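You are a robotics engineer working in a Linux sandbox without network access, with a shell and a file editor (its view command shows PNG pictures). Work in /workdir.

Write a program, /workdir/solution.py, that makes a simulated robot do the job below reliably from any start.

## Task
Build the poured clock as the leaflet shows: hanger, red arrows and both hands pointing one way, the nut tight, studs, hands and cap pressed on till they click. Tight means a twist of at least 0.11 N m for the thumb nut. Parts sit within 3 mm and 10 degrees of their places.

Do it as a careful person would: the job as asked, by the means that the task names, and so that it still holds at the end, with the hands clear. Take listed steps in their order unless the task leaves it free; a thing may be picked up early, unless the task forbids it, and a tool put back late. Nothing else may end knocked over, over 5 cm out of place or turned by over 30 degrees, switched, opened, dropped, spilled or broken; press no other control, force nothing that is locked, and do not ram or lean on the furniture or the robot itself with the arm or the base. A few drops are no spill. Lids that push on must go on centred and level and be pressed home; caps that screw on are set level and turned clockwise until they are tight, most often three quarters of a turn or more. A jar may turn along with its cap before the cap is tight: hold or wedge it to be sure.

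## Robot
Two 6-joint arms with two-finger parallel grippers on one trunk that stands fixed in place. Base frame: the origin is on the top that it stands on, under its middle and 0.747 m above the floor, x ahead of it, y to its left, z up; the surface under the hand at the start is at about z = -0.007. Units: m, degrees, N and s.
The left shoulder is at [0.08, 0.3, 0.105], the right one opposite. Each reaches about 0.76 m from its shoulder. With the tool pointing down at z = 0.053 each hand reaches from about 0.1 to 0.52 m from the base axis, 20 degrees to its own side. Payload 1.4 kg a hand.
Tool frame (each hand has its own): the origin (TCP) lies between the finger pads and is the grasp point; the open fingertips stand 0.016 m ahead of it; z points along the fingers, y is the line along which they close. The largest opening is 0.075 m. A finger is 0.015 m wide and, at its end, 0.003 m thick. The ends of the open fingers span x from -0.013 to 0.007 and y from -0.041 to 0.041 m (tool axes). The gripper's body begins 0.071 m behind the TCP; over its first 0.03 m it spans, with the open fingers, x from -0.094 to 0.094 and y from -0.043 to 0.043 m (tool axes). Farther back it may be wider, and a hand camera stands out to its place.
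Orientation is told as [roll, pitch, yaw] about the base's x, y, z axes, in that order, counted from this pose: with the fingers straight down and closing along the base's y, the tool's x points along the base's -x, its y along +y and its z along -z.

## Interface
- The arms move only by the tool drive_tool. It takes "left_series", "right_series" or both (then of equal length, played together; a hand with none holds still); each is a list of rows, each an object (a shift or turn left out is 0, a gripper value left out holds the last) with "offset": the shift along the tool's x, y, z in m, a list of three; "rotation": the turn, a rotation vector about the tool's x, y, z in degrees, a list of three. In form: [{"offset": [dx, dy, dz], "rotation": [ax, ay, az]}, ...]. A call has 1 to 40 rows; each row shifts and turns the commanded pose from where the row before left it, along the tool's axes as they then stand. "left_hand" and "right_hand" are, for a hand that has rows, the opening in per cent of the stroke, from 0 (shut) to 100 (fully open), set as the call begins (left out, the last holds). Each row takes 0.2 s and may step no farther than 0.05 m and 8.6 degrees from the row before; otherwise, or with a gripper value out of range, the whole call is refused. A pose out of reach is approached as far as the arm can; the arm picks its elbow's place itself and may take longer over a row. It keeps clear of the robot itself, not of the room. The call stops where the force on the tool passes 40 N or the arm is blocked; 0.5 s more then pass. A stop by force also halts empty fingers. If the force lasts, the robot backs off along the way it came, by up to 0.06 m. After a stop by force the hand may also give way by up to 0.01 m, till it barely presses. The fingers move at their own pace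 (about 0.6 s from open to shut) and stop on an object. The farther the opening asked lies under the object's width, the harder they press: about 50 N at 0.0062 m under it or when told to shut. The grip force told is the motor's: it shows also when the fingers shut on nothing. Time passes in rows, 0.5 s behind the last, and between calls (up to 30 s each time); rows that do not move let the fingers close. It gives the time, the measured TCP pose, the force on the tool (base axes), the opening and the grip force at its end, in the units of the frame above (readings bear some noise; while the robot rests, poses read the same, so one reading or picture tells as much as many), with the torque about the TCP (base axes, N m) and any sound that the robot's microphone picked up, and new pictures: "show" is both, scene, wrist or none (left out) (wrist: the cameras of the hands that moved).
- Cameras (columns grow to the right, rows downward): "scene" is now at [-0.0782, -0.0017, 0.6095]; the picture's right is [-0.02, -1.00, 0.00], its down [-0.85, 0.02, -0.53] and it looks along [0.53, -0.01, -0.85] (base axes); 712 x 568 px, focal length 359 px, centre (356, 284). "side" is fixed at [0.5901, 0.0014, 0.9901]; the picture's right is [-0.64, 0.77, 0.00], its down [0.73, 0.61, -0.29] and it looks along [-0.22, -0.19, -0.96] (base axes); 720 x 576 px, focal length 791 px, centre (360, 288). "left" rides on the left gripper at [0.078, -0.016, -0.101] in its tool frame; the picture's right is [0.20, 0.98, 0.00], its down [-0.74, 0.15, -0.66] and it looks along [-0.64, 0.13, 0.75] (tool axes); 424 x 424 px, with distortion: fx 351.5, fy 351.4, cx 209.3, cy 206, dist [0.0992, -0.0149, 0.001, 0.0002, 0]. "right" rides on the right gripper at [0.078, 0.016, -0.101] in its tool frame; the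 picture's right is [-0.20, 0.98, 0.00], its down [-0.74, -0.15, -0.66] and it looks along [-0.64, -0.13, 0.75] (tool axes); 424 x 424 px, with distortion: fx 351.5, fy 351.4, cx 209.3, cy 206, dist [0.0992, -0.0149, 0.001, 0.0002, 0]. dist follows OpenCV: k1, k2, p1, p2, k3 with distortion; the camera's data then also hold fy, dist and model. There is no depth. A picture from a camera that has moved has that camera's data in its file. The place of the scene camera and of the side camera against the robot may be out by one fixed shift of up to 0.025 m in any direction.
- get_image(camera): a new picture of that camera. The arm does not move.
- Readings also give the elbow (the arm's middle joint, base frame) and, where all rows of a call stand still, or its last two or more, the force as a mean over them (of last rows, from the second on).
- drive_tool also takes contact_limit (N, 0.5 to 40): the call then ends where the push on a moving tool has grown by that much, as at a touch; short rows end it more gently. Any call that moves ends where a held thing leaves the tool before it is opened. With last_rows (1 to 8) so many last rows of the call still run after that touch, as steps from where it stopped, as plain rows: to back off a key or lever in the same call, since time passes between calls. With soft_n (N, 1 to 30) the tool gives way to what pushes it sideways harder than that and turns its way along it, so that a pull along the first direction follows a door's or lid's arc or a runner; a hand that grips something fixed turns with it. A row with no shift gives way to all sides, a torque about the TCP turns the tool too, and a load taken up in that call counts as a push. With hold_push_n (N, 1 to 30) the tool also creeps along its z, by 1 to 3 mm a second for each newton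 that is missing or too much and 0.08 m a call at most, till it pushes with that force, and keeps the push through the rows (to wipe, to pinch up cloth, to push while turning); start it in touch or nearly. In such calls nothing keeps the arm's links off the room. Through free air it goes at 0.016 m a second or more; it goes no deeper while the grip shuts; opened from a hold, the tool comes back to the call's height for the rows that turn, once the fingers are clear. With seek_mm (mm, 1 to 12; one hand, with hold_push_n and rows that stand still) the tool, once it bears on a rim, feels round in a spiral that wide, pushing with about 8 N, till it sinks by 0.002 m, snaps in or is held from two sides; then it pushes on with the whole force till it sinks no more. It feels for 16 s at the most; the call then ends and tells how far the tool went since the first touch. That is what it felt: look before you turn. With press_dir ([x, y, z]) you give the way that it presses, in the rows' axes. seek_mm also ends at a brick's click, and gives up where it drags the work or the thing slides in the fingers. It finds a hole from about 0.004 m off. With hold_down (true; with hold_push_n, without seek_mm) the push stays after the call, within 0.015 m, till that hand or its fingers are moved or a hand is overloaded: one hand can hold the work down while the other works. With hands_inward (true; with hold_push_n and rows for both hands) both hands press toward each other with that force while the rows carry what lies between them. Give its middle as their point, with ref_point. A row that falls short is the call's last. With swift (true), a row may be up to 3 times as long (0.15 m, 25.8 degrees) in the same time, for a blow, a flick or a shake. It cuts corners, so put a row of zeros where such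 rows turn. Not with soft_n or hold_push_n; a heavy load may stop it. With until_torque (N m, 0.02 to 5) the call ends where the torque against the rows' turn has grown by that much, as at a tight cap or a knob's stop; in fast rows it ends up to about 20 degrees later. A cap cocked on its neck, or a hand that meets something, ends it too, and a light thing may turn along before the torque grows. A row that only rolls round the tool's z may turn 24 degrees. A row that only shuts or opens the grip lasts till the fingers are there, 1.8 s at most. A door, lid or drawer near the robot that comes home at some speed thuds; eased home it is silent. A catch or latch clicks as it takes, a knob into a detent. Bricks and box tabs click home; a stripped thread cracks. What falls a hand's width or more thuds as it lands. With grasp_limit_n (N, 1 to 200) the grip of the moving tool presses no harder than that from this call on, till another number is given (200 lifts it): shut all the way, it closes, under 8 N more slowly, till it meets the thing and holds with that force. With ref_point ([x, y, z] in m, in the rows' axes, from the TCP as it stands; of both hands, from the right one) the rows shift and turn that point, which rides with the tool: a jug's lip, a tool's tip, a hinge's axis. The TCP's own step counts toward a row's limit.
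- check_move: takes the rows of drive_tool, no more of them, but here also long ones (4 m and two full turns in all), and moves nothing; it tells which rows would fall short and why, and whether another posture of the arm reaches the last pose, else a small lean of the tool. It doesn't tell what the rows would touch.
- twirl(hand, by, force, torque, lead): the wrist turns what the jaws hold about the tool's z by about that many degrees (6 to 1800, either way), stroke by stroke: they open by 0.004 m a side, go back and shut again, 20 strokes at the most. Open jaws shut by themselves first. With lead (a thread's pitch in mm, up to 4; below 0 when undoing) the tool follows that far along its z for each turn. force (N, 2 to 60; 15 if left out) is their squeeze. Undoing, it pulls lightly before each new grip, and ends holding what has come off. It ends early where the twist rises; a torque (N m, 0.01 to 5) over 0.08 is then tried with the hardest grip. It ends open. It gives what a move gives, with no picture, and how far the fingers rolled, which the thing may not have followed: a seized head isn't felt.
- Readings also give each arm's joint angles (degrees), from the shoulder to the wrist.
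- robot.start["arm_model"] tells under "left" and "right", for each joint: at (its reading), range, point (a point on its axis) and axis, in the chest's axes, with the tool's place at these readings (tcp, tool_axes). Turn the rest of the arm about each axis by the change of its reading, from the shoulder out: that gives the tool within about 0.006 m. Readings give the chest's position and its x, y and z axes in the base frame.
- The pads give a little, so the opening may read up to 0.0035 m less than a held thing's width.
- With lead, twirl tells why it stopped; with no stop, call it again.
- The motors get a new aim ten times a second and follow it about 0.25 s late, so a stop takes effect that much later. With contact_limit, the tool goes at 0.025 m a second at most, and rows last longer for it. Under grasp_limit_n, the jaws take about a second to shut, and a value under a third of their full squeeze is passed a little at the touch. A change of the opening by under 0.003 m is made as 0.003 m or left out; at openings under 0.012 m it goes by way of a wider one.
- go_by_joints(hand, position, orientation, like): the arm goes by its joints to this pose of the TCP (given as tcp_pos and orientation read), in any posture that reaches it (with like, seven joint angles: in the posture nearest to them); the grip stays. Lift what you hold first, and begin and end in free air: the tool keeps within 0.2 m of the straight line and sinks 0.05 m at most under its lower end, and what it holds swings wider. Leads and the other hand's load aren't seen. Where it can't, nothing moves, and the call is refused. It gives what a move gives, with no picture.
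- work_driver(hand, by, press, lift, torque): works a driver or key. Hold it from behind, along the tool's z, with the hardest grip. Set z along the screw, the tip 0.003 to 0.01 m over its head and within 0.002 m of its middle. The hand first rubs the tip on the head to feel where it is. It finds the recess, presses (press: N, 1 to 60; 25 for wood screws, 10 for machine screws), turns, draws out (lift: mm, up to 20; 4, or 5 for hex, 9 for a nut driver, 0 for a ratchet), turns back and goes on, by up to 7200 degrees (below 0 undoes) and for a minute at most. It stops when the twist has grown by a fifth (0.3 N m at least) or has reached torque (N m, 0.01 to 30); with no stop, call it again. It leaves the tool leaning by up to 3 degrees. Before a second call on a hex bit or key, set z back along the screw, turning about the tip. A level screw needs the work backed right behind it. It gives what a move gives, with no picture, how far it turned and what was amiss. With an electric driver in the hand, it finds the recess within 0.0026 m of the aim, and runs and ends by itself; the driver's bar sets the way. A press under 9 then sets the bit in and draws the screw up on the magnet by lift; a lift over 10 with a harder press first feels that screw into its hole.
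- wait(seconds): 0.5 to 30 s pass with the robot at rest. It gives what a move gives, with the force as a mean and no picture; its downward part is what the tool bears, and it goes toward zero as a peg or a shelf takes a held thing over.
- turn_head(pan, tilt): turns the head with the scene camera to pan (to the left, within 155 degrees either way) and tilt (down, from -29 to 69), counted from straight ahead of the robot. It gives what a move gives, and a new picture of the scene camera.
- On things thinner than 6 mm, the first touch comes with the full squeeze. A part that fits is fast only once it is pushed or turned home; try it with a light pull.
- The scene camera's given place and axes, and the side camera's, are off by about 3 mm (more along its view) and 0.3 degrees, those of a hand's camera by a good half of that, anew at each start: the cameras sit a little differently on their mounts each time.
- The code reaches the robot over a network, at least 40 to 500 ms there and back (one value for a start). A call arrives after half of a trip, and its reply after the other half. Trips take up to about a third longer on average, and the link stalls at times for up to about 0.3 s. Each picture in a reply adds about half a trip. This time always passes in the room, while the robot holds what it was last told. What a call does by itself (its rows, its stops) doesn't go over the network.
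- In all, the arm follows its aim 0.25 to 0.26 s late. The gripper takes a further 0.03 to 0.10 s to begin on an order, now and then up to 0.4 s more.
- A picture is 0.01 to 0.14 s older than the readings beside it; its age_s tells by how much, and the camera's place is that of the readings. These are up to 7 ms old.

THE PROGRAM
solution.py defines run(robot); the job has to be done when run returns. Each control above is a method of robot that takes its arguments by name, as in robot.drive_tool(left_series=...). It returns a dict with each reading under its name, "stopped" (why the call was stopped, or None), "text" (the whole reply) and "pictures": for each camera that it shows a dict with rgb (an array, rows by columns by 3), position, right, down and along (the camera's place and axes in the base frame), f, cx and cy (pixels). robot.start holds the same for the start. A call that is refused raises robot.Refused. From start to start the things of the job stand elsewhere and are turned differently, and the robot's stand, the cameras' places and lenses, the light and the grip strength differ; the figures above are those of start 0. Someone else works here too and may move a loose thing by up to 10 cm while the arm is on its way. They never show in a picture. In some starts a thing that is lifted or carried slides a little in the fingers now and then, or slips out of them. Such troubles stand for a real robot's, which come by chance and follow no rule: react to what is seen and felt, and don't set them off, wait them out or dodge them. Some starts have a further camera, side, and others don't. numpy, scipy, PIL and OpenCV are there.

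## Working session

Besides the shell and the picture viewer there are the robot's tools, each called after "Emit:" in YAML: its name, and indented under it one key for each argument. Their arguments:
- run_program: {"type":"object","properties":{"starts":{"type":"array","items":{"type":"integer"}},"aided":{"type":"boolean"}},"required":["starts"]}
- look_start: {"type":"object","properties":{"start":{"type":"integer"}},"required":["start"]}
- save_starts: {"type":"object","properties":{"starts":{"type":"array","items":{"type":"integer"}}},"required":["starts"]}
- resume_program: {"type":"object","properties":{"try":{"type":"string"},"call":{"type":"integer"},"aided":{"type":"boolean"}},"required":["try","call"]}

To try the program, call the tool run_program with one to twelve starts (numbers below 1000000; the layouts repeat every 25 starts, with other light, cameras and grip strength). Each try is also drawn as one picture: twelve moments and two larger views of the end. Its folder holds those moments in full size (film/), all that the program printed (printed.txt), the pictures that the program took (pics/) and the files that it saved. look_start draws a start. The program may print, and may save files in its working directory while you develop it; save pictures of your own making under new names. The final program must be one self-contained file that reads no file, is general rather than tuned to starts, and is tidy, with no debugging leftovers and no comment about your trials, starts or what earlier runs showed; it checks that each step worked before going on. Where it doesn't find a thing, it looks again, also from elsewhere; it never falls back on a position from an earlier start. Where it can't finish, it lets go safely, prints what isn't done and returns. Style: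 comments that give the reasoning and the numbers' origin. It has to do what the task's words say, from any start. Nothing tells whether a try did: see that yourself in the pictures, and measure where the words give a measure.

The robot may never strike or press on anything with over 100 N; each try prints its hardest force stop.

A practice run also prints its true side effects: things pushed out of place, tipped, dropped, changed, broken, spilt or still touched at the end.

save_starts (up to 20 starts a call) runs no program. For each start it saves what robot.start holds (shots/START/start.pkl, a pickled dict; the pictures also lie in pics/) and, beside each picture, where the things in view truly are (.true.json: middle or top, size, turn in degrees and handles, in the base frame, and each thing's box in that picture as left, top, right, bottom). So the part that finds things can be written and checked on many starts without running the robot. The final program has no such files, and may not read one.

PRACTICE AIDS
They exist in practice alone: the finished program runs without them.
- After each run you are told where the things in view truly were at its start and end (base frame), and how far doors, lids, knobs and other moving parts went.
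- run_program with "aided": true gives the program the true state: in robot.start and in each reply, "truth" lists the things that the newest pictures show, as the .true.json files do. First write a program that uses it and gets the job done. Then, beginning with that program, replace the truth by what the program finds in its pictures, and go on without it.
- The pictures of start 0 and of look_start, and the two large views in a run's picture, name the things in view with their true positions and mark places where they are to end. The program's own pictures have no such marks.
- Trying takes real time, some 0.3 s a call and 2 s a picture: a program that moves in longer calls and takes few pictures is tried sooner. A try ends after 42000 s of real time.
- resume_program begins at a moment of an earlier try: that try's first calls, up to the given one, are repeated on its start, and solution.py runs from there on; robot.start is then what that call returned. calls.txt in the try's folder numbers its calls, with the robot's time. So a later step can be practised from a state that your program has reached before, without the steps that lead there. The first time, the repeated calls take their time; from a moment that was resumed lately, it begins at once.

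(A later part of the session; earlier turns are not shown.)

```bash
cd /workdir; cat src/d_vision.py src/f_world.py
```

```text
# ------------------------------------------------------------------ pictures

def ramp(value, zero, one):
    return np.clip((value - zero) / (one - zero), 0, 1)


def chroma(rgb):
    """Log ratios red/green and blue/green, which shade hardly changes, and log brightness."""
    level = cv2.GaussianBlur(rgb.astype(np.float32), (0, 0), 0.7) + 6
    red, green, blue = np.moveaxis(np.log(level), -1, 0)
    return np.dstack([red - green, blue - green, np.log(level.mean(2))])


def table_colour(rgb):
    """The green top is the reference that takes out a camera's colour cast. A cast trades
    red for blue, so the sum of both ratios still tells green from grey."""
    pixels = chroma(rgb)[::3, ::3].reshape(-1, 3)
    red, blue, light = pixels.T
    green = (abs(red + blue + 0.29) < 0.13) & (abs(red - blue) < 0.55) & (light > 4.2)
    return np.median(pixels[green], 0) if green.mean() > 0.06 else None


class Picture:
    def __init__(self, data, camera, reference):
        self.rgb, self.camera = data["rgb"], camera
        self.size = np.array(self.rgb.shape[1::-1])
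        self.focal = np.array([data["f"], data.get("fy", data["f"])])
        self.centre = np.array([data["cx"], data["cy"]])
        self.lens = np.array(data.get("dist", np.zeros(5)), float)
        self.clear = np.ones(self.rgb.shape[:2], np.uint8)      # 0 where the robot is in the way
        # The square root evens out the grain; colour counts half as much again as brightness.
        root = np.sqrt(self.rgb.astype(np.float32) + 4)
        self.tone = 1.5 * root - 0.5 * root.mean(2, keepdims=True)
        self.layers = {0: np.dstack([*self.classes(reference), *self.edge_field()])}

    def classes(self, reference):
        """Membership of each colour class; the limits lie midway between the kit's colours."""
        red, blue, light = np.moveaxis(chroma(self.rgb) - np.float32(reference), -1, 0)
        neutral = np.hypot(red - 0.12, blue - 0.15)
        return [ramp(np.hypot(red, blue), 0.12, 0.06),
                ramp(neutral, 0.11, 0.05) * ramp(light, -0.55, -0.25),
                ramp(neutral, 0.2, 0.12) * ramp(light, -0.25, -0.55),
                ramp(np.hypot(red - 0.13, blue - 0.07), 0.12, 0.06) * ramp(light, -0.45, -0.1),
                ramp(red - blue, 0.35, 0.5) * ramp(red, 0.8, 0.6) * ramp(blue, -0.65, -0.45),
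                ramp(-blue - 0.5 * red, 0.15, 0.3) * ramp(red, 0.75, 0.6),
                ramp(red, 0.5, 0.8) * ramp(blue, -0.35, -0.15) * ramp(red - blue, 0.2, 0.45),
                ramp(np.maximum(blue - 0.05, -red), 0.18, 0.35)]

    def edge_field(self):
        """Thin edges as vectors of twice their angle: blurred, lines stay and texture cancels."""
        smooth = cv2.GaussianBlur(self.tone, (0, 0), 0.9)
        dx, dy = cv2.Sobel(smooth, -1, 1, 0) / 8, cv2.Sobel(smooth, -1, 0, 1) / 8
        cosine, sine = (dx * dx - dy * dy).sum(2), 2 * (dx * dy).sum(2)
        power = np.hypot(cosine, sine) + 1e-9
        strength = np.sqrt(power)
        weight = ramp(strength, 0.06, 0.25) * ramp(
            strength / cv2.dilate(strength, np.ones((3, 3))), 0.6, 1.0) / power
        return cosine * weight, sine * weight

    def project(self, points):
        """Pixels of points in camera axes; those behind it land far outside."""
        flat = points[..., :2] / np.maximum(points[..., 2:], 1e-3)
        r2 = np.minimum((flat ** 2).sum(-1, keepdims=True), 2)
        k1, k2, p1, p2, _ = self.lens
        skew = np.clip(2 * flat @ [[p2], [p1]], -0.1, 0.1)
        return (flat * (1 + k1 * r2 + k2 * r2 ** 2 + skew) + r2 * [p2, p1]) * self.focal + self.centre

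    def on_level(self, pixels, z):
        """Where the pixels' rays meet a level plane, in base axes."""
        flat = cv2.undistortPoints(((pixels - self.centre) / self.focal)[:, None], np.eye(3),
                                   self.lens)[:, 0]
        pose = self.camera.pose
        rays = np.c_[flat, np.ones(len(flat))] @ pose[:3, :3].T
        return pose[:3, 3] + rays * ((z - pose[2, 3]) / np.minimum(rays[:, 2:], -1e-3))

    def shows(self, pixels, masked=True):
        inside = ((pixels > 3) & (pixels < self.size - 4)).all(-1)
        if not masked:
            return inside
        cell = np.where(inside[..., None], pixels + 0.5, 0).astype(int)
        return inside & (self.clear[cell[..., 1], cell[..., 0]] > 0)

    def sample(self, pixels, layer, blur):
        """Values of the colour classes (0 to 7) or of the edge field (8, 9), blurred."""
        if blur not in self.layers:
            full = self.layers[0] * self.clear[..., None]
            small = full if blur < 3 else cv2.blur(full, (3, 3))[::2, ::2]
            self.layers[blur] = cv2.GaussianBlur(small, (0, 0), blur if blur < 3 else blur / 2)
        inside = self.shows(pixels, False)
        cell = np.where(inside[..., None], pixels / (1 if blur < 3 else 2) + 0.5, 0).astype(int)
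        return self.layers[blur][cell[..., 1], cell[..., 0], layer] * inside

    def along_edge(self, pixels, normals, blur):
        """How much edge there is at the pixels that runs across the normals."""
        nx, ny = normals.T
        return (self.sample(pixels, 8, blur) * (nx * nx - ny * ny)
                + self.sample(pixels, 9, blur) * 2 * nx * ny)

    def colour_match(self, poses, spots, blur):
        pixels = self.project(apply(poses, spots[:, :3]))
        return self.sample(pixels, spots[:, 3].astype(int), blur) @ spots[:, 4]

    def nearest_edges(self, pixels, normals, reach):
        """For each pixel the offset along its normal to a near, strong edge, and its strength."""
        steps = np.arange(-reach - 1.5, reach + 1.6, 0.5)
        line = pixels[:, None] + steps[:, None] * normals[:, None]
        tone = sum(cv2.remap(self.tone, np.float32(line + k * normals[:, None, ::-1] * [-1, 1]),
                             None, cv2.INTER_CUBIC, borderMode=cv2.BORDER_REPLICATE)
                   for k in (-1, 0, 1))
        # The square root would draw an edge to its dark side, so it is undone to locate one.
        contrast, slope = (norm(t[:, 3:-1] - t[:, 1:-3] + (t[:, 4:] - t[:, :-4]) / 2, axis=2) / 6
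                           for t in (tone, tone ** 2))
        before, here, after = slope[:, :-2], slope[:, 1:-1], slope[:, 2:]
        contrast, steps = contrast[:, 1:-1], steps[3:-3]
        peak = (here >= before) & (here > after) & (contrast > 0.2)
        merit = peak * np.minimum(contrast, 1.5) * np.exp(-0.5 * (steps / (0.6 * reach)) ** 2)
        best = np.arange(len(pixels)), merit.argmax(1)
        curve = np.minimum(before[best] - 2 * here[best] + after[best], -1e-6)
        offset = steps[best[1]] + peak[best] * 0.25 * (before[best] - after[best]) / curve
        return offset, np.minimum(contrast[best], 1) * peak[best]


def hidden(points, eye, things):
    """Which points (base axes) the things' solids hide from the eye."""
    out = np.zeros(len(points), bool)
    rays = points - eye
    rays /= norm(rays, axis=1, keepdims=True)
    for thing, pose in things.items():
        size = norm(thing.shape.corners, axis=1).max()
        near = np.flatnonzero(norm(np.cross(rays, pose[:3, 3] - eye), axis=1) < size)
        ends = apply(inv(pose), np.r_[points[near], [eye]])
        for planes, _ in thing.shape.solids if len(near) else []:
            height = ends @ planes[:, :3].T + planes[:, 3] + 0.15
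            start, end = height[:-1], height[-1]
            cut = start / (start - end + 1e-9)
            enter = np.where(start > 0, np.where(end > 0, 9, cut), 0).max(1)
            leave = np.where(end > 0, np.where(start > 0, -9, cut), 1).min(1)
            out[near] |= enter < leave
    return out


class Outline:
    """The edge points and colour spots of a thing that a picture should show."""

    def __init__(self, picture, thing, blockers):
        self.picture, self.thing = picture, thing
        pose, eye = thing.pose, picture.camera.pose[:3, 3]
        # A held thing lies partly before the fingers, so their mask won't do for it.
        masked = thing.parent is not picture.camera.parent
        if not masked and thing.shape.solids:
            blockers = {**blockers, thing.parent: thing.parent.pose}
        if len(thing.shape.solids) == 1:
            blockers = {other: place for other, place in blockers.items() if other is not thing}
        edges = thing.shape.edges
        sight = apply(inv(pose), eye[None]) - edges[:, :3]
        left, right = (sight * edges[:, 6:9]).sum(1) > 0, (sight * edges[:, 9:12]).sum(1) > 0
        edges = edges[(left ^ right) | (left & (edges[:, 12] > 0))]
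        pixels = picture.project(apply(thing.within(picture.camera), edges[:, :3]))
        # Points closer than 2.5 pixels would tell the same.
        keep = np.unique(np.floor(pixels / 2.5) @ [1, 1e4], return_index=True)[1]
        total = len(keep)
        keep = keep[picture.shows(pixels[keep], masked)]
        self.edges = edges[keep][~hidden(apply(pose, edges[keep, :3]), eye, blockers)]
        self.share = len(self.edges) / max(total, 1)
        spots = thing.shape.spots[:None if len(self.edges) else 0]
        self.spots = spots[~hidden(apply(pose, spots[:, :3]), eye, blockers)]

    def trace(self, pose):
        """Pixels and normals of the edge points, and the pixels' slopes for the thing's twist."""
        points, project = self.edges[:, :3], self.picture.project
        pixels = project(apply(pose, points))
        along = project(apply(pose, points + 0.01 * self.edges[:, 3:6])) - pixels
        normals = along[:, ::-1] * [1, -1] / (norm(along, axis=1, keepdims=True) + 1e-12)
        slopes = (project(apply(pose @ twist(1e-5 * np.eye(6)), points)) - pixels) / 1e-5
        return pixels, normals, np.moveaxis(slopes, 0, -1)

    def colour_share(self):
        """How well the spots in view have their colours; a half if there are none."""
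        pose = self.thing.within(self.picture.camera)
        spots = self.spots[self.picture.shows(self.picture.project(apply(pose, self.spots[:, :3])))]
        return ((self.picture.colour_match(pose, spots, 0) + 0.05)
                / (np.maximum(spots[:, 4], 0).sum() + 0.1))


def rough_fit(outline, riders, random, span):
    """Where the doubt spans several pixels, tries poses drawn from it against ever less
    blurred edges and colours, within some span (mm and degrees). What rides on the thing
    helps. Gives the change of the mean."""
    picture, thing = outline.picture, outline.thing
    pose, slopes = thing.seen_from(picture.camera)
    cov = slopes @ thing.belief.cov @ slopes.T + np.diag(doubt(0.01, 0.01, 0.01, 0.01) ** 2)
    root = np.linalg.cholesky(inv(inv(cov) + np.diag(doubt(span, 99, 99, span) ** -2)))
    flow = outline.trace(pose)[2].reshape(-1, 6) @ root / np.sqrt(len(outline.edges))
    _, sizes, modes = np.linalg.svd(flow, full_matrices=False)
    if sizes[0] < 1.2:
        return 0
    modes = modes @ root.T
    points, normals, spots = [], [], []
    parts = [outline] + [rider for rider in riders if len(rider.edges)]
    for part in parts:
        local = part.thing.within(thing)
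        points.append(apply(local, part.edges[:, :3]))
        normals.append(part.trace(pose @ local)[1])
        spots.append(np.c_[apply(local, part.spots[:, :3]), part.spots[:, 3:]])
    points, normals, spots = (np.concatenate(a) for a in (points, normals, spots))
    some = random.permutation(len(points))[:160]
    count = int(np.clip(40 * np.prod(np.hypot(1, sizes / 6)), 300, 2500))
    draws = random.normal(0, 1.3, (count, 6))
    draws[0] = 0
    for blur in (7, 4, 4, 2, 2, 1)[0 if sizes[0] > 12 else 2 if sizes[0] > 4 else 3:]:
        poses = pose @ twist(draws @ modes)
        pixels = picture.project(apply(poses, points[some]))
        merit = (picture.along_edge(pixels, normals[some], blur).mean(1) * (1 + 1.2 * blur)
                 + picture.colour_match(poses, spots, blur) / (1 + len(parts))
                 - 0.004 * (draws ** 2).sum(1))
        best = draws[np.argsort(-merit)[:count // 30]]
        nudge = random.normal(0, 1, (count // 2, 6)) / np.hypot(1.5, sizes / (0.5 * blur))
        draws = np.r_[best, np.resize(best, nudge.shape) + nudge]
    return thing.belief.cov @ slopes.T @ inv(cov) @ (best[0] @ modes)


def fine_fit(outline, prior):
    """Pulls the outline onto the picture's edges, as an iterated Kalman update from the mean
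    prior. Gives the share of the points that then lie on an edge."""
    picture, thing, belief = outline.picture, outline.thing, outline.thing.belief
    for reach in (4, 3, 2, 1.5):
        pose, slopes = thing.seen_from(picture.camera)
        pixels, normals, flow = outline.trace(pose)
        offsets, strength = picture.nearest_edges(pixels, normals, reach)
        found = pixels + offsets[:, None] * normals
        strength = strength * (picture.along_edge(found, normals, 0) >= 0)
        rows = np.einsum("nk,nkj->nj", normals, flow)
        misses = offsets + rows @ slopes @ (belief.mean - prior)
        # Blur makes a thing look 0.3 pixels bigger or smaller; that is not taken for distance.
        swell = ((pixels - pixels.mean(0)) * normals).sum(1)
        swell *= 0.3 / (swell.std() + abs(swell.mean()) + 1e-6)
        left = offsets
        for _ in range(3):
            # Edges are found within 0.4 pixels, but only some 60 of them err independently.
            weights = strength / (1 + (left / (0.25 * reach)) ** 2) / (1 + len(rows) / 60) / 0.16
            system = np.c_[swell, rows, misses] * np.sqrt(weights)[:, None]
            small = np.linalg.qr(np.r_[system, np.eye(1, 8), np.zeros((7, 8))], mode="r")[1:7, 1:]
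            change = belief.gain(small[:, :6] @ slopes) @ small[:, 6]
            left = misses - rows @ slopes @ change
        belief.mean = prior + change
    belief.mean = prior
    belief.update(small[:, :6] @ slopes, small[:, 6])
    return np.mean((abs(left) < 0.8) & (strength > 0))
# ------------------------------------------------------------------ the table and what is on it

class World:
    """Keeps track of the things by the cameras."""

    def __init__(self, robot):
        self.robot = robot
        self.belief = belief = Belief()
        self.random = np.random.default_rng(0)
        self.arms = [Arm(robot, belief, name) for name in ("left", "right")]
        self.table = Frame(belief, None, shift(z=-5), doubt(z=4))
        # The head camera is out by one shift of up to 25 mm, and sits loosely on its mount.
        self.head = Frame(belief, Frame(belief, None, np.eye(4), doubt(10, 10)), np.eye(4),
                          doubt(2, 4, 0.25, 0.25))
        self.things = []
        self.reference = {}

    def new(self, name):
        self.things.append(Thing(self.belief, name, SHAPES[name]))
        return self.things[-1]

    def placed(self):
        return {thing: thing.pose for thing in self.things
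                if thing.rests_on(self.table) or isinstance(thing.parent, Arm)}

    def picture(self, arm=None, data=None):
        """A picture of an arm's camera or of the head's, with the robot masked out."""
        name = arm.name if arm else "scene"
        data = data or self.robot.get_image(camera=name)["pictures"][name]
        seen = self.reference.setdefault(name, [])
        if (colour := table_colour(data["rgb"])) is not None:
            seen.append(colour)
        reference = np.median(seen, 0) if seen else np.array([-0.08, -0.18, 4.8])
        if arm:
            picture = Picture(data, arm.camera, reference)
            picture.clear[345:] = 0             # the gripper's body fills these rows
            hulls = apply(inv(arm.camera.within(arm)), finger_hulls(arm.opening, 1))
        else:
            head = copy.copy(self.head)         # shares the unknowns, keeps this picture's pose
            head.local = shift(*np.multiply(data["position"], 1000))
            head.local[:3, :3] = Rotation.from_matrix(np.transpose(
                [data["right"], data["down"], data["along"]])).as_matrix()
            picture = Picture(data, head, reference)
            hulls = [apply(inv(head.pose), hull) for each in self.arms
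                     for hull in self.arm_hulls(each)]
        for hull in hulls:
            pixels = np.clip(picture.project(hull), -3000, 3000).round().astype(np.int32)
            cv2.fillConvexPoly(picture.clear, cv2.convexHull(pixels), 0)
        return picture

    @staticmethod
    def arm_hulls(arm):
        links = link_poses(arm.side, joints_for(arm.side, arm.pose))
        half = max(43, arm.opening / 2 + 28)
        boxes = [(0, (-35, 50), (-40, 40), (-90, 30)), (1, (-30, 30), (-35, 35), (0, 295)),
                 (2, (-85, -30), (-30, 30), (-10, 260)), (3, (-100, 35), (-38, 38), (-30, 105)),
                 (6, (-75, -13), (-31, 31), (-195, -85)), (6, (-90, 7), (-half, half), (-88, -50))]
        return [apply(links[k], np.array(list(itertools.product(*spans)))) for k, *spans in boxes]

    def fit(self, picture, thing, span=99):
        """Fits one thing near where it is believed to be. Gives how well it fits, or 0 if it
        is not seen there; the belief changes only with a good fit."""
        belief = self.belief
        mean, cov, blockers = belief.mean, belief.cov, self.placed()
        outline = Outline(picture, thing, blockers)
        if len(outline.edges) < 16:
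            return 0
        riders = (Outline(picture, other, blockers) for other in blockers if other.rests_on(thing))
        change = rough_fit(outline, riders, self.random, span)
        if np.any(change):
            belief.mean = mean + change
            outline = Outline(picture, thing, self.placed())
        merit = 0
        if len(outline.edges) >= 16:
            share = fine_fit(outline, mean)
            colour = outline.colour_share()
            # Clutter puts an edge under a third of the points by chance, and under more of few.
            needed = 0.65 + 1.3 / np.sqrt(len(outline.edges))
            if share + 0.3 * min(colour, 0.6) > needed - 0.12 * isinstance(thing.parent, Arm):
                merit = share + colour
            log_fit(picture, outline, share, colour, merit, mean, cov)  #dev
        if not merit:
            belief.mean, belief.cov = mean, cov
        return merit

    def observe(self, picture):
        """Fits everything in the picture, the biggest first. Gives the things it saw."""
        log_picture(self, picture)  #dev
        blockers = self.placed()
        sizes = {thing: len(Outline(picture, thing, blockers).edges)
                 for thing in blockers if thing.name != "leaflet"}
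        return {thing for thing in sorted(sizes, key=sizes.get, reverse=True)
                if sizes[thing] >= 16 and self.fit(picture, thing)}

    def spots_of(self, thing):
        """The colour spots of a thing and, with less weight, of what lies on it."""
        return np.concatenate([
            np.c_[apply(part.within(thing), part.shape.spots[:, :3]),
                  part.shape.spots[:, 3:] * [1, 1 if part is thing else 0.25]]
            for part in self.things if part is thing or part.rests_on(thing)])

    def guesses(self, picture, thing, z):
        """Upright poses at the height z whose colours suit the picture, the best first."""
        spots = self.spots_of(thing)
        size = norm(thing.shape.corners[:, :2], axis=1).max()
        view = inv(picture.camera.pose)
        scale = picture.focal[0] / (picture.camera.pose[2, 3] - z) / 1.3      # pixels a mm
        stride = int(np.clip(size * scale / 5, 2, 16))
        blur = 1 if stride < 3 else 2 if stride < 8 else 4
        places = picture.on_level(grid(*(np.arange(4, n - 4, stride) for n in picture.size)), z)
        places = twist(np.pad(places[norm(places, axis=1) < 1100], [(0, 0), (0, 3)]))
        turns = turn(Z, np.arange(0, 360, 5) * DEG)
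        merit = np.max([picture.colour_match(view @ places @ each, spots, blur)
                        for each in turns[::9]], 0)
        poses = places[np.argsort(-merit)[:60]] @ turns[:, None]
        for step in (0.12, 0.05, 0.02, 0):          # each turn finds its own best place
            merit = picture.colour_match(view @ poses, spots, blur if step > 0.03 else 1)
            best = poses[np.arange(len(turns)), merit.argmax(1)]
            nudges = grid(range(-2, 3), range(-2, 3)) * step * min(size, 100)
            poses = twist(np.pad(nudges, [(0, 0), (0, 4)])) @ best[:, None]
        merit = merit.max(1)
        peaks = np.flatnonzero(merit >= np.max([np.roll(merit, k) for k in range(-4, 5)], 0))
        return [best[k] for k in peaks[np.argsort(-merit[peaks])][:4] if merit[k] > 0.25]

    def try_poses(self, picture, thing, choices):
        """Keeps the (parent, local pose, doubt) that fits the picture best, if any does."""
        before = thing.parent, thing.local, self.belief.mean, self.belief.cov
        best, result = 0, before
        for choice in choices:
            self.belief.mean, self.belief.cov = before[2:]
            thing.put(*choice)
            if merit := self.fit(picture, thing, 5):
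                merit += picture.colour_match(thing.within(picture.camera), self.spots_of(thing), 0)
            if merit > best:
                best, result = merit, (*choice[:2], self.belief.mean, self.belief.cov)
        thing.parent, thing.local, self.belief.mean, self.belief.cov = result
        return best

    def find(self, picture, thing):
        """Looks all over the picture for a thing that stands on the table or on the puck."""
        log_picture(self, picture)  #dev
        floor = self.table.pose
        z = floor[2, 3] + (35.2 if thing.name == "dial" else 0)
        sigmas = doubt(40, 2, 1, 15) if thing.name == "leaflet" else doubt(40, 0.1, 0.1, 15)
        return self.try_poses(picture, thing, [(self.table, inv(floor) @ pose, sigmas)
                                               for pose in self.guesses(picture, thing, z)])

    def read_arrow(self, picture, thing):
        """Outlines repeat as a thing turns; a close picture of its red arrow settles its turn."""
        arrow = thing.shape.spots[thing.shape.spots[:, 3] == RED]
        angles = np.arange(0, 360, 3 if thing.name == "dial" else 90) * DEG
        merit = picture.colour_match(thing.within(picture.camera) @ turn(Z, angles), arrow, 1)
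        if merit.max() < 0.4 * arrow[:, 4].sum():
            return False
        if merit[0] < 0.8 * merit.max():
            thing.hand_over(thing.parent, turn(Z, angles[merit.argmax()]))
            thing.loosen(doubt(0.5, 0, 0, 3))
            return bool(self.fit(picture, thing))
        return True
```

```bash
cd /workdir; cat src/g_motion.py src/h_search.py
```

```text
# ------------------------------------------------------------------ moving about

PARKED = DEG * np.array([0, -20, 62, 86, 0, 0])     # high over its own foot, out of the head's view


class Relief:
    """Height maps of the obstacles, grown by three margins: the least for the fingers, the
    least for the rest of the arm, and a comfortable one."""

    MARGINS = (1.2, 6, 16)
    ORIGIN, CELL, SIZE = np.array([-350, -950]), 2.0, np.array([700, 950])

    def __init__(self, floor):
        self.heights = np.stack([np.full(self.SIZE, floor + margin, np.float32)
                                 for margin in (-1, 4, 12)])

    def add(self, shape, pose, extra=0.0):
        for planes, corners in shape.solids:
            cells = (apply(pose, corners)[:, :2] - self.ORIGIN) / self.CELL
            planes = np.float32(planes @ inv(pose))
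            slope = np.where(abs(planes[:, 2]) < 1e-5, 1e-5, planes[:, 2])
            for heights, margin in zip(self.heights, np.add(self.MARGINS, extra)):
                pad = margin / self.CELL + 2
                low = np.clip(cells.min(0) - pad, 0, self.SIZE).astype(int)
                high = np.clip(cells.max(0) + pad, 0, self.SIZE).astype(int)
                xs, ys = (np.float32(np.arange(low[k], high[k]) * self.CELL + self.ORIGIN[k])
                          for k in (X, Y))
                level = (float(margin) - planes[:, 3] - xs[:, None, None] * planes[:, 0]
                         - ys[:, None] * planes[:, 1]) / slope
                top, bottom = level[..., slope > 0].min(2), level[..., slope < 0].max(2)
                window = heights[low[0]:high[0], low[1]:high[1]]
                np.maximum(window, top, out=window, where=top > bottom)

    def height(self, points, margin):
        cells = np.clip(np.nan_to_num(points[..., :2] - self.ORIGIN) / self.CELL + 0.5,
                        0, self.SIZE - 1).astype(int)
        return self.heights[margin, cells[..., 0], cells[..., 1]]

    def touches(self, points, margin):
        return (points[..., 2] < self.height(points, margin)).any(-1)

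    def crowding(self, arm, tools, opening, load=None):
        """For tool poses: 0 with room to spare, 1 or 2 with little, 10 or more with none."""
        joints = joints_for(arm.side, tools)
        fingers = finger_points(opening)
        fingers = apply(tools, fingers if load is None else np.r_[fingers, load])
        body = apply(tools, body_points(opening))
        rest = np.concatenate([body, arm_points(arm.side, joints)], -2)
        # The robot refuses to fold its gripper closer than about 60 mm to its upper arm's axis.
        near = apply(inv(link_poses(arm.side, np.nan_to_num(joints))[1]),
                     np.concatenate([body, fingers[..., ::12, :]], -2))
        near[..., Z] -= np.clip(near[..., Z], 0, 264)
        folded = (norm(near, axis=-1) < 62).any(-1) | (joints[..., 2] + joints[..., 3] > 208 * DEG)
        return (10 * self.touches(fingers, 0) + self.touches(fingers, 1) + 10 * folded
                + 10 * self.touches(rest, 1) + self.touches(rest, 2))


def leaning(yaw, lean):
    """Tool axes with the fingers leaning from straight down toward the direction yaw. With a
    lean above 0 the camera is on the low side."""
    return turn(Z, yaw) @ turn(Y, -np.asarray(lean)) @ DOWN


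def raised(pose, height):
    return shift(z=height) @ pose


class Mover(World):
    """Brings the arms from place to place without touching anything."""

    def __init__(self, robot):
        super().__init__(robot)
        self.beyond_walls = np.zeros(Relief.SIZE, bool)
        self.last = None                # the newest picture of a hand camera

    def relief(self, arm=None, without=()):
        relief = Relief(self.table.pose[2, 3])
        for thing, pose in self.placed().items():
            if thing not in without and thing.rests_on(self.table):
                relief.add(thing.shape, pose, 6 * (thing.name == "leaflet"))
        if arm:
            # The head's pole, both arms' feet and their plates, and the other arm over its foot.
            robot = Shape(99)
            own, other = (60, arm.side * ARM_Y), (45, -arm.side * ARM_Y)
            for outline, top in ((circle(175, corners=12), 45), (box(-110, 32, -32, 32), 700),
                                 (circle(140, *own, 12), 150), (circle(150, *other, 8), 700),
                                 (box(10, 110, 190, 410), 8), (box(10, 110, -410, -190), 8)):
                robot.solid(np.r_[at_height(outline, -20), at_height(outline, top)])
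            relief.add(robot, np.eye(4))
            relief.heights[:, self.beyond_walls] = 2000
        return relief

    def note_walls(self, pictures):
        """Walls stand right at the table's far edges, so the arms keep over the green top."""
        points = [apply(thing.pose, thing.shape.corners) for thing in self.placed()]
        for picture in pictures:
            green = cv2.morphologyEx(np.uint8(picture.layers[0][..., TABLE] > 0.6) & picture.clear,
                                     cv2.MORPH_OPEN, np.ones((7, 7)))
            _, labels, stats, _ = cv2.connectedComponentsWithStats(green)
            green = (green > 0) & (stats[labels, cv2.CC_STAT_AREA] > 1500)
            points.append(picture.on_level(np.argwhere(green)[::3, ::-1], self.table.pose[2, 3]))
        points = np.concatenate(points)[:, :2]
        sides = ConvexHull(points[norm(points, axis=1) < 1500]).equations
        xs, ys = (np.arange(Relief.SIZE[k]) * Relief.CELL + Relief.ORIGIN[k] for k in (X, Y))
        self.beyond_walls = np.zeros(Relief.SIZE, bool)
        for nx, ny, offset in sides[sides[:, 0] > -0.8]:        # the robot's own side is open
            self.beyond_walls |= nx * xs[:, None] + ny * ys + offset > -12

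    def route(self, arm, goal, opening):
        """Joint postures to the goal, by the lowest arch that is clear."""
        relief, best = self.relief(arm), None
        load = apply(arm.held.within(arm), arm.held.shape.corners) if arm.held else None
        for arch, wrist in itertools.product((0, 0.12, 0.25, 0.45, 0.7, 1), (0, 1)):
            share = arch * np.array([0, 1, 1, wrist, wrist, 0])
            knots = [arm.aim, *(end + share * (PARKED - end) for end in (arm.aim, goal)), goal]
            way = np.concatenate([np.linspace(a, b, 80) for a, b in zip(knots, knots[1:])])
            tools = arm.tool_at(way)
            # Rows may be 50 mm and 8.6 degrees long; count the way in a little less than that.
            swing = Rotation.from_matrix(np.swapaxes(tools[:-1, :3, :3], 1, 2) @ tools[1:, :3, :3])
            rows = np.r_[0, np.cumsum(np.maximum(norm(np.diff(tools[:, :3, 3], axis=0), axis=1) / 36,
                                                 swing.magnitude() / (7 * DEG)) + 1e-9)]
            crowding = relief.crowding(arm, tools[1::2], opening, load) @ np.diff(rows)[::2]
            if best is None or crowding + 0.05 * rows[-1] < best[0]:
                best = crowding + 0.05 * rows[-1], crowding, way, rows
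            if crowding < 0.1:
                break
        _, crowding, way, rows = best
        log(f"  route arch {arch} crowding {crowding:.1f} rows {rows[-1]:.1f}") if crowding > 0.1 else 0  #dev
        if crowding > 12:
            raise Trouble(f"there is no clear way for the {arm.name} arm")
        steps = np.linspace(0, rows[-1], int(rows[-1]) + 2)[1:]
        return np.transpose([np.interp(steps, rows, angles) for angles in way.T])

    def park(self, arm):
        if abs(arm.aim - PARKED).max() > 2 * DEG:
            arm.drive(self.route(arm, PARKED, arm.opening))

    def travel(self, arm, tool, opening=None):
        """Only one arm is out over the table at a time."""
        for other in self.arms:
            if other is not arm:
                self.park(other)
        goal = arm.joints_at(tool)
        if joint_room(goal) < -DEG:
            raise Trouble(f"a pose is out of the {arm.name} arm's reach")
        way = self.route(arm, goal, max(arm.opening, opening or 0))
        arm.trim = np.zeros(6)
        if stopped := arm.drive([*way, goal], opening)["stopped"]:
            raise Trouble(f"the {arm.name} arm was stopped: {stopped}")

    def look(self, arm):
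        self.last = self.picture(arm)
        return self.observe(self.last)

    def viewpoint(self, arm, point, distance, slant, roll=0.0):
        """Cost and pose of the tool that shows the point above the gap between the fingers,
        seen at about that slant from straight above, with the wrist rolled about so far."""
        sight = (arm.camera.local @ [0, -0.25 * distance, 0.97 * distance, 1])[:3]
        yaws, leans = grid(np.arange(0, 360, 10), np.arange(-25, 56, 8)).T * DEG
        tools = shift(*point) @ leaning(yaws, leans) @ shift(*-sight)
        joints = arm.joints_at(tools)
        fine = joint_room(joints) > 2 * DEG
        if not fine.any():
            return np.inf, None
        tools, joints = tools[fine], joints[fine]
        # The arm may not be calibrated yet, so it must also be clear 20 mm lower down.
        crowding = self.relief(arm).crowding(arm, raised(tools, -20), STROKE)
        cost = (np.where(crowding >= 10, np.inf, 0.3 * crowding) + 0.5 * abs(joints[:, 4])
                + 2 * abs(leans[fine] + 27 * DEG - slant * DEG) + 0.5 * abs(joints[:, 5] - roll * DEG))
        return cost.min(), tools[cost.argmin()]

    def view(self, point, distance, slant=35, roll=0.0, arms=None):
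        """Looks at a point with the hand camera that gets there best. Gives what it saw."""
        for farther in (0, 60, 150, 260):
            offers = [(*self.viewpoint(arm, point, distance + farther, slant, roll), arm)
                      for arm in arms or self.arms]
            cost, tool, arm = min(offers, key=lambda offer: offer[0] + 0.4 * (
                abs(offer[2].aim - PARKED).max() < 2 * DEG))
            if cost < np.inf:
                self.travel(arm, tool, STROKE)
                return self.look(arm)
        raise Trouble("no hand camera can be brought to look there")
# ------------------------------------------------------------------ finding the kit

class Finder(Mover):
    def __init__(self, robot):
        super().__init__(robot)
        self.kit = {name: self.new(name) for name in SHAPES if name != "stud"}
        self.studs = [self.new("stud") for _ in range(4)]
        for name, (x, y, angle) in ON_BOARD.items():
            self.kit[name].put(self.kit["board"], shift(x, y, 18) @ turn(Z, angle),
                               doubt(0.6, 0.15, 0.3, 1))
        self.specks = []
        self.done = []                  # the parts that are in their places
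        self.kit["puck"].put(self.kit["dial"], shift(z=-35), doubt(2))

    def calibrate_camera(self, arm, picture):
        """The fingers' outline tells how the camera sits on the gripper."""
        fingers = Thing(self.belief, "fingers", finger_outline(arm.opening))
        fingers.put(arm, np.eye(4), doubt(0.05, 0.05))
        log_picture(self, picture)  #dev
        picture.clear[:] = 1
        return self.fit(picture, fingers)

    def head_picture(self, pan, tilt=52):
        reply = self.robot.turn_head(pan=pan, tilt=tilt)
        return self.picture(None, reply["pictures"]["scene"])

    def survey(self):
        for arm in self.arms:
            self.calibrate_camera(arm, self.picture(arm, self.robot.start["pictures"][arm.name]))
            arm.drive(self.route(arm, PARKED, STROKE), 24)
            self.calibrate_camera(arm, self.picture(arm))
        pictures = []
        big = [self.kit[name] for name in ("holder", "board", "dial", "movement", "leaflet")]
        for pan in (0, 40, -40):
            pictures.append(self.head_picture(pan))
            for thing in big:
                if not thing.parent:
                    self.find(pictures[-1], thing)
        self.note_walls(pictures)
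        self.kit["puck"].hand_over(self.table)
        for arm in self.arms:
            for thing, roll in zip(big[:4], (0, 50, -50, 0)):
                if norm(thing.pose[:2, 3] - [60, arm.side * ARM_Y]) < 620 or thing is big[0]:
                    seen = self.view(thing.pose[:3, 3], 270, roll=roll, arms=[arm])
                    for other in seen & set(big[2:4]):
                        self.read_arrow(self.last, other)
        for picture in pictures:
            self.note_specks(picture)
        self.find_knobs()
        log_truth(*big, *(t for t in self.studs + [self.kit["cap"]] if t.parent))  #dev

    def note_specks(self, picture):
        """Notes where the picture shows gold or red of a stud's size that is not accounted for."""
        relief, view = self.relief(), inv(picture.camera.pose)
        known = np.concatenate([np.c_[apply(pose, thing.shape.spots[:, :3]), thing.shape.spots[:, 3:]]
                                for thing, pose in self.placed().items()])
        for name, kind in (("stud", GOLD), ("cap", RED)):
            member = picture.layers[0][..., kind] * picture.clear
            count, labels, _, centres = cv2.connectedComponentsWithStats(np.uint8(member > 0.3))
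            areas = np.bincount(labels.ravel(), member.ravel())
            others = picture.project(apply(view, known[(known[:, 3] == kind) & (known[:, 4] > 0), :3]))
            for k in np.flatnonzero(areas[1:] > 1.5) + 1:
                ray = picture.on_level(centres[[k] * 23], self.table.pose[2, 3] + np.c_[52:6:-2])
                point = ray[np.argmax(ray[:, 2] - 9.1 < relief.height(ray, 0))]
                width = 12 * picture.focal[0] / apply(view, point[None])[0, 2]
                size = areas[k] / width ** 2
                if (0.08 < size < 3.5 and norm(point) < 1100
                        and (norm(others - centres[k], axis=1) > width).all()):
                    self.specks.append((abs(np.log(size)) + (point[2] > 25), name, point))

    def support(self, point, without):
        """What a small thing at this place lies on, and the height of that."""
        best = self.table, self.table.pose[2, 3]
        for thing, pose in self.placed().items():
            if thing.name in ("holder", "board", "dial", "puck", "movement") and thing is not without:
                for planes, corners in thing.shape.solids:
                    top = corners[:, 2].max()
                    inside = planes @ [*apply(inv(pose), point[None])[0, :2], top - 1, 1]
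                    if inside.max() < 0 and pose[2, 3] + top > best[1]:
                        best = thing, pose[2, 3] + top
        return best

    def find_knobs(self):
        self.specks.sort(key=lambda speck: speck[0])
        log("specks", [(round(a, 1), b, c.round()) for a, b, c in self.specks])  #dev
        while self.specks:
            _, name, point = self.specks.pop(0)
            self.specks = [s for s in self.specks if s[1] != name or norm(s[2] - point) > 12]
            wanted = [thing for thing in self.things if thing.name == name and not thing.parent]
            if wanted:
                self.view(point, 190, 50)
                parent, z = self.support(point, None)
                self.try_poses(self.last, wanted[0], [
                    (parent, inv(parent.pose) @ shift(*point[:2], z), doubt(8, 0.15, 0.3))])
```

```bash
cd /workdir; cat src/i_planning.py; cat dev/old_handling.py
```

```text
# ------------------------------------------------------------------ choosing grips

# For each part: its width between the pads, and the height on it at which it is held.
HOLDS = {"movement": (56, 10.5), "hanger": (22, -1.2), "rubber washer": (24, -0.3),
         "dial": (5, 2.5), "steel washer": (20, -1), "thumb nut": (22.5, 3), "stud": (12, 9),
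         "hour hand": (15, 3.5), "minute hand": (15, 3.8), "cap": (12, 4.5)}
ROUND = ("rubber washer", "steel washer", "thumb nut", "stud", "cap")
TURNS = turn(Z, np.arange(0, 360, 10) * DEG)
REGRASP = 4                             # the cost of setting a part down to take it anew
RIM_WAY = 38                            # the fingers come at the dial's rim from this far


def gap_for(name):
    """The opening with which the fingers go round a part."""
    return HOLDS[name][0] + (27 if name == "dial" else 11)


def pinch(height, leans):
    """Tool poses that have a point of the z axis 3.5 mm inside the fingers' lowest corner."""
    point = np.zeros(np.shape(leans) + (6,))
    point[..., X], point[..., Z] = np.clip(1.5 + 3 * np.sin(2 * leans), -0.5, 4), FINGER[0, 0] - 3.5
    tools = leaning(0, leans) @ twist(-point)
    tools[..., Z, 3] += height + 2 * np.cos(leans)
    return tools


def grips(name):
    """Tool poses in a part's axes, and their costs when turned about its axis by TURNS."""
    if name == "dial":
        # It is wider than the stroke, so it is pinched at its rim with the hand on its side.
        skews, sides = grid((-20, 0, 20, 35), (-1, 1)).T
        tools = (shift(-68, 0, 2.5) @ leaning(-skews * sides * DEG, np.pi / 2)
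                 @ turn(Z, sides * np.pi / 2))
        return tools, np.outer(((skews - 4) / 25) ** 2, np.ones(len(TURNS)))
    leans = np.arange(-40, 56, 4)
    if name in KNOBS:                   # they may lie on their side or stand on their head
        leans = np.r_[np.arange(-145, -60, 10), np.arange(-60, 70, 4), np.arange(75, 146, 10)]
    tools = pinch(HOLDS[name][1], leans * DEG)
    ways = np.zeros(len(TURNS))
    if name == "movement":
        ways[np.arange(len(TURNS)) % 9 > 0] = np.inf
    elif name == "hanger":              # by its edges, beside the hole or clear of the movement
        ways[1:] = np.inf
        places = [shift(y=y) @ TURNS[way] for y in (4, 38) for way in (9, 27)]
        return (np.concatenate([place @ tools for place in places]),
                np.repeat([0, 0, 0.5, 0.5], len(tools))[:, None] + ways)
    elif name.endswith("hand"):         # one finger would stand over the blade
        ways = 1.2 * (abs(TURNS[:, 0, 0]) > 0.6)
    return tools, np.tile(ways, (len(tools), 1))


def attitudes(name, taking):
    """How a grip may be tipped against a part that lies free, with the costs. The closing
    pads then tip the part likewise."""
    if name == "dial":                  # so steep that the gripper's body clears the table
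        return [(shift(-75) @ turn(Y, angle * DEG) @ shift(75, 0, 9.5), (angle / 28) ** 4)
                for angle in (13, 19, 25, 30, 35)]
    options = [(np.eye(4), 0)] + [(shift(z=2.2), 2)] * taking
    if taking and name in KNOBS:        # rolled to its side, the hand reaches farther
        middle = HOLDS[name][1]
        options += [(shift(z=middle + 1) @ turn(X, angle * DEG) @ shift(z=-middle),
                     3 + (angle / 20) ** 2) for angle in (-35, -25, -12, 12, 25, 35)]
    return options


class Station:
    """A place where a part is taken up or set down, turned by any of TURNS. The part has to
    go straight up or down below the height top, and is let go of at the height end."""

    def __init__(self, parent, local, tips, top=0.0, end=0.0, lying=None):
        self.parent, self.local, self.top, self.end = parent, local, top, end
        self.tips, self.tip_costs = (np.array(each) for each in zip(*tips))
        self.poses = local @ TURNS @ (np.eye(4) if lying is None else lying)
        # The hand's heading for [way of the grip, turn of the part].
        steps = np.arange(len(TURNS))
        self.heading = (steps[:, None] * (lying is None) + steps) % len(TURNS)
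        self.barred = np.zeros(len(TURNS))          # inf where the part can't lie so
        self.onward = np.zeros(len(TURNS))          # the cost of the rest of its way
        self.is_seat = False


class Planner(Finder):
    def awkwardness(self, arm, relief, tools, gap, lift, spare=3 * DEG):
        """Cost of working at these tool poses and up to lift over them; inf if impossible."""
        flat = tools.reshape(-1, 4, 4)
        cost = np.full(len(flat), np.inf)
        # Where the camera or the gripper's back would be under the table, nothing else counts.
        backs = apply(flat, np.array([[100, 0, -90], [-93, 0, -71]]))[..., Z].min(1)
        some = np.flatnonzero(backs > self.table.pose[Z, 3])
        joints = arm.joints_at(np.array([flat[some], raised(flat[some], lift)]))
        room = np.minimum(joint_room(joints), np.nan_to_num(joints[..., 2]) - STRAIGHT).min(0)
        fine = room > spare
        if fine.any():
            flat, joints, room = flat[some[fine]], joints[0, fine], room[fine]
            crowding = relief.crowding(arm, flat, gap)
            cost[some[fine]] = (np.where(crowding >= 10, np.inf, 0.7 * crowding)
                                + 4 * np.exp((STRAIGHT - joints[:, 2]) / (16 * DEG))
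                                + 2 * np.exp(-room / (5 * DEG)) + 0.1 * (joints[:, 4:] ** 2).sum(1)
                                + 2 * (1 + flat[:, Z, Z]))
        return cost.reshape(tools.shape[:-2])

    def station_costs(self, arm, relief, part, station, tools, spare=3 * DEG):
        """Costs of the grips at a station as [grip, heading, tip]."""
        tools = raised(station.parent.pose @ station.poses[:, None] @ station.tips
                       @ tools[:, None, None], station.end + 2.5 * (part is arm.held))
        gap = gap_for(part.name)
        cost = self.awkwardness(arm, relief, tools, gap, station.top + 10 - station.end, spare)
        if part.name == "dial":
            cost = np.maximum(cost, self.awkwardness(arm, relief, tools @ shift(z=-RIM_WAY),
                                                     gap, 20, spare))
        return cost + station.tip_costs

    def station_of(self, part):
        """Where the part is now."""
        top = 50 if part.name == "dial" else 7 if part.name in ON_BOARD else 0
        on_movement = part.within(self.kit["movement"])[:3, 3]
        if part.name != "movement" and norm(on_movement[:2]) < 6:
            top = SHAFT[-1][1] - on_movement[Z]
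        return Station(part, np.eye(4), attitudes(part.name, True), top)

    def free_spots(self, part):
        """Clear places on the table: between the arms, and in easy reach of each."""
        relief, floor = self.relief(self.arms[0], [part]), self.table.pose[Z, 3]
        room = Relief.CELL * cv2.distanceTransform(np.uint8(relief.heights[0] < floor + 1),
                                                   cv2.DIST_L2, 5)[::5, ::5]
        points = Relief.ORIGIN + 5 * Relief.CELL * np.argwhere(room >= 0)
        room = room.ravel() - norm(part.shape.corners[:, :2], axis=1).max()
        merit, spots = np.where(room > 15, np.minimum(room, 80), -np.inf), []
        for wish in [(280, 0)] * 2 + [(330, 330), (330, -330)] * 2:
            best = np.argmax(merit - 0.25 * norm(points - wish, axis=1))
            spots.append(points[best])
            merit[norm(points - points[best], axis=1) < 110] = -np.inf
        return spots

    def rests(self, part, seat):
        """Where the part can be set down on its way, to be taken with another grip or hand."""
        tips = attitudes(part.name, False)
        if part.name == "dial":
            return [Station(self.kit["puck"], shift(z=35), tips, 50)]
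        if part.name == "hanger":       # it can't be taken off the table, and won't lie on a post
            rest = Station(seat.parent, seat.local, tips, seat.top, seat.end)
            rest.barred[abs(TURNS[:, 0, :2]).max(1) < 0.9] = np.inf
            return [rest]
        if part.name.endswith("washer"):
            return [Station(self.kit["board"], shift(*ON_BOARD[part.name][:2], 18), tips, 7, 2)]
        return [Station(self.table, shift(*spot), tips, lying=lying)
                for spot in self.free_spots(part)
                for lying in [None] + resting_poses(part)[1:2] * (part.name in KNOBS)]

    def plan(self, part, seats, detour=False):
        """The stations on the part's way with their onward costs, by value iteration, and
        the best first grip as its cost, its arm and its pose in the part's axes."""
        tools, own = grips(part.name)
        reliefs = [self.relief(arm, [part]) for arm in self.arms]

        def costs(station):             # [arm, grip, heading, tip]
            return np.array([self.station_costs(arm, relief, part, station, tools)
                             for arm, relief in zip(self.arms, reliefs)])

        def carried():                  # [arm, grip, way]
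            return own + np.min([(table + station.onward).min(-1)
                                 for station, table in tables.items()], 0)

        here = self.station_of(part)
        first = costs(here)
        tables = {seat: costs(seat).min(-1)[..., seat.heading] for seat in seats}
        if detour or (first + carried()[..., None]).min() > first.min() + REGRASP + 4:
            rests = self.rests(part, seats[0])
            for rest in rests:
                rest.onward[:] = np.inf
                tables[rest] = costs(rest).min(-1)[..., rest.heading]
            for _ in range(3):
                onward = REGRASP + carried()[..., None]
                for rest in rests:
                    rest.onward = rest.barred + (tables[rest] + onward).min((0, 1, 2))
        total = first + carried()[..., None]
        side, grip, way, tip = np.unravel_index(total.argmin(), total.shape)
        log("plan", part.name, self.arms[side].name, "lean", round(tilt_of(tools[grip] @ DOWN) / DEG), "way", way, "tip", tip, "cost", total.min().round(1), "pick", first.min().round(1), len(tables), "stations")  #dev
        return list(tables), total.min(), self.arms[side], TURNS[way] @ here.tips[tip] @ tools[grip]

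    def choose_place(self, arm, stations):
        """The best station for the held part as it truly sits in the fingers, and the pose
        in the axes of the station's parent to which it is brought."""
        part = arm.held
        grip, relief = inv(part.within(arm)), self.relief(arm)
        ahead = -grip[:2, 3] if part.name == "dial" else [grip[Y, Y], -grip[X, Y]]
        way = round(np.arctan2(ahead[Y], ahead[X]) / (10 * DEG)) % len(TURNS)
        best = np.inf, None, None
        for station in stations:
            heading = station.heading[way]
            cost = station.onward[:, None] + self.station_costs(
                arm, relief, part, station, (TURNS[-way] @ grip)[None], 0.3 * DEG)[0, heading]
            step, tip = np.unravel_index(cost.argmin(), cost.shape)
            if cost.min() < best[0]:
                best = (cost.min(), station,
                        station.poses[heading[step]] @ station.tips[tip] @ TURNS[-way])
        return best[1:]

    def seats(self, part):
        """Where the part belongs; a stud may go into any free hole."""
        z, end, _ = SEATS[part.name]
        level = [(turn(Y, 10 * DEG * (part.name == "dial")), 0)]    # as tipped as its hole allows
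        if part.name == "movement":
            seats = [Station(self.kit["holder"], shift(z=z), level, 6.2, end)]
        elif part.name == "stud":
            holes = [TURNS[k] @ shift(0, 60, z) for k in (0, 9, 18, 27)]
            taken = [stud.local[:2, 3] for stud in self.studs if stud in self.done]
            seats = [Station(self.kit["dial"], hole, level, 4.6, end) for hole in holes
                     if all(norm(hole[:2, 3] - other) > 10 for other in taken)]
        else:
            seats = [Station(self.kit["movement"], shift(z=z), level, SHAFT[-1][1] - z, end)]
        for seat in seats:
            seat.is_seat = True
            seat.onward[1:] = 0 if part.name in ROUND else np.inf
        return seats
# ------------------------------------------------------------------ taking and setting down

# For each part: its width between the pads, how far down (from its underside) the fingertips
# may reach at both ends of its way, and the step in degrees between the ways to take it.
HOLDS = {"movement": (56, 7, 90), "hanger": (22, -2, 180), "rubber washer": (24, -1.5, 10),
         "steel washer": (20, -2, 10), "thumb nut": (22.5, 1, 10), "stud": (12, 7, 10),
         "hour hand": (15, 0.5, 180), "minute hand": (15, 1.5, 180), "cap": (12, 3, 10),
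         "dial": (5, 0, 5)}
ROUND = ("rubber washer", "steel washer", "thumb nut", "stud", "cap")
TIP = FINGER[0, 0]
# The dial is wider than the stroke, so it is pinched at its rim with the hand on its side.
# Its near edge is lifted so far that the gripper's body clears the table, and no more than
# its hole allows on the shaft.
DIAL_ROCK = 3.5 * DEG


def rocked(yaw):
    """Tips the dial on the far edge of its support, seen by a hand that points toward yaw."""
    return turn(Z, yaw) @ shift(38) @ turn(Y, DIAL_ROCK) @ shift(-38) @ turn(Z, -yaw)


def grips(name):
    """The tool's poses in a part's axes as [lean, way round], and a cost for each lean."""
    _, low, step = HOLDS[name]
    yaws = np.arange(90, 450, step) * DEG
    if name == "dial":
        level = shift(-68, 0, 2.5) @ leaning(0, np.pi / 2) @ turn(Z, [[np.pi / 2], [-np.pi / 2]])
        return rocked(yaws) @ turn(Z, yaws) @ level, np.zeros(2)
    if name.endswith("hand"):           # the round hub may be taken a little askew of the blade
        yaws = np.add.outer(yaws, np.arange(-20, 21, 10) * DEG).ravel()
    leans = np.arange(-35, 56, 5) * DEG
    # The part's axis meets the fingers' end near its lower corner when they lean.
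    across = np.clip(1.5 + 8 * leans, -2, 5)
    ends = twist(np.c_[-across, 0 * leans, -TIP - 2 * abs(np.sin(leans)), np.zeros((len(leans), 3))])
    return (shift(z=low) @ leaning(yaws, leans[:, None]) @ ends[:, None],
            (leans / (30 * DEG)) ** 2)


def gap_for(name):
    return HOLDS[name][0] + (25 if name == "dial" else 11)


class Handler(Finder):
    def awkwardness(self, arm, tools, part, lift, relief):
        """Cost of working at these tool poses and up to lift over them; inf if impossible."""
        flat = tools.reshape(-1, 4, 4)
        joints = arm.joints_at(np.array([flat, raised(flat, lift)]))
        room = joint_room(joints).min(0)
        fine = room > 2.5 * DEG
        cost = np.full(len(flat), np.inf)
        if fine.any():
            crowding = relief.crowding(arm, flat[fine], gap_for(part.name))
            stretch = np.exp(-(joints[0, fine, 2] - 15 * DEG) / (8 * DEG))
            cost[fine] = (np.where(crowding >= 10, np.inf, 0.7 * crowding) + 3 * stretch
                          + 2 * np.exp(-room[fine] / (4 * DEG))
                          + 0.1 * (joints[0, fine, 4:] ** 2).sum(1))
        return cost.reshape(tools.shape[:-2])

    def grip_costs(self, part, poses, lift):
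        """[arm, pose, lean, way round]; a round part may be turned any way, so there the
        best way stands for all."""
        tools = np.array(poses)[:, None, None] @ grips(part.name)[0]
        without = [part, self.kit["puck"], self.kit["holder"]] if part.name == "dial" else [part]
        return np.array([self.awkwardness(arm, tools, part, lift, self.relief(arm, without))
                         for arm in self.arms])

    def plan(self, part, target, lift):
        """The arm and the grip to bring a part to the target pose."""
        tools, lean_cost = grips(part.name)
        here = self.grip_costs(part, [part.pose], 30)[:, 0]
        there = self.grip_costs(part, [raised(target, 5)], lift)[:, 0]
        if part.name in ROUND:
            there = there.min(-1, keepdims=True)
        cost = here + there + lean_cost[:, None]
        side, lean, way = np.unravel_index(cost.argmin(), cost.shape)
        log("plan", part.name, side, lean, way, cost.min(), np.isfinite(here).sum((1, 2)), np.isfinite(there).sum((1, 2)))  #dev
        if not np.isfinite(cost.min()):
            raise Trouble(f"no hand can bring the {part.name} to its place")
        return self.arms[side], tools[lean, way]

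    def close_in(self, arm, goal, tolerance, tries=8):
        """Moves and looks until the tool is within the tolerance of goal(). The joints stick
        and slip, so each try is a new draw; the tolerance widens a little with each."""
        for attempt in range(tries):
            arm.move(goal())
            seen = self.look(arm)
            miss = goal()[:3, 3] - arm.pose[:3, 3]
            log("   miss", miss)  #dev
            if (abs(miss) < np.multiply(tolerance, 1 + 0.12 * attempt)).all():
                return seen
        if norm(miss) > 3.5:
            raise Trouble(f"the {arm.name} hand came up against something")
        return seen

    def take(self, part, arm, grip):
        self.travel(arm, raised(part.pose @ grip, 30), gap_for(part.name) + 12)
        if part not in self.look(arm):
            raise Trouble(f"the {part.name} is not where it was")
        arm.move(raised(part.pose @ grip, 11), opening=gap_for(part.name))
        self.look(arm)
        self.close_in(arm, lambda: part.pose @ grip, (1.2, 1.2, 0.7))
        self.grasp(part, arm)
        arm.move(raised(arm.pose, 28), 5)
        if part not in self.look(arm):
            raise Trouble(f"the {part.name} is not in the fingers")
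        log("   in hand", untwist(grip @ part.within(arm)) * [1, 1, 1, 57, 57, 57])  #dev

    def grasp(self, part, arm):
        width = HOLDS[part.name][0]
        arm.set_opening(width - 2.5 if part.name == "rubber washer" else 0)
        if not width - 4.5 < arm.opening < width + 2.5:
            raise Trouble(f"the fingers did not close on the {part.name}")
        if isinstance(part.parent, Thing):
            part.parent.loosen(doubt(0.5, 0, 0, 0.3))
        part.hand_over(arm)
        arm.held = part
        self.square_up(part, arm)

    def square_up(self, part, arm):
        """The closing pads push the part to their middle and turn its faces along theirs."""
        local = part.within(arm)
        across = local[1, :3]               # the closing direction in the part's axes
        middle = np.array([0, 0, 2.5 if part.name == "dial" else HOLDS[part.name][1] + 3])
        flat_sided = part.name in ("dial", "movement", "hanger")
        face = np.round(across) if flat_sided else across * [1, 1, 0] / norm(across[:2])
        step = shift(*middle) @ twist(np.r_[0, 0, 0, np.cross(face, across)]) @ shift(*-middle)
        part.hand_over(arm, shift(*-across * (local @ [*middle, 1])[1]) @ step)
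        part.loosen(doubt(0.4, 0.25, 1, 1))
```

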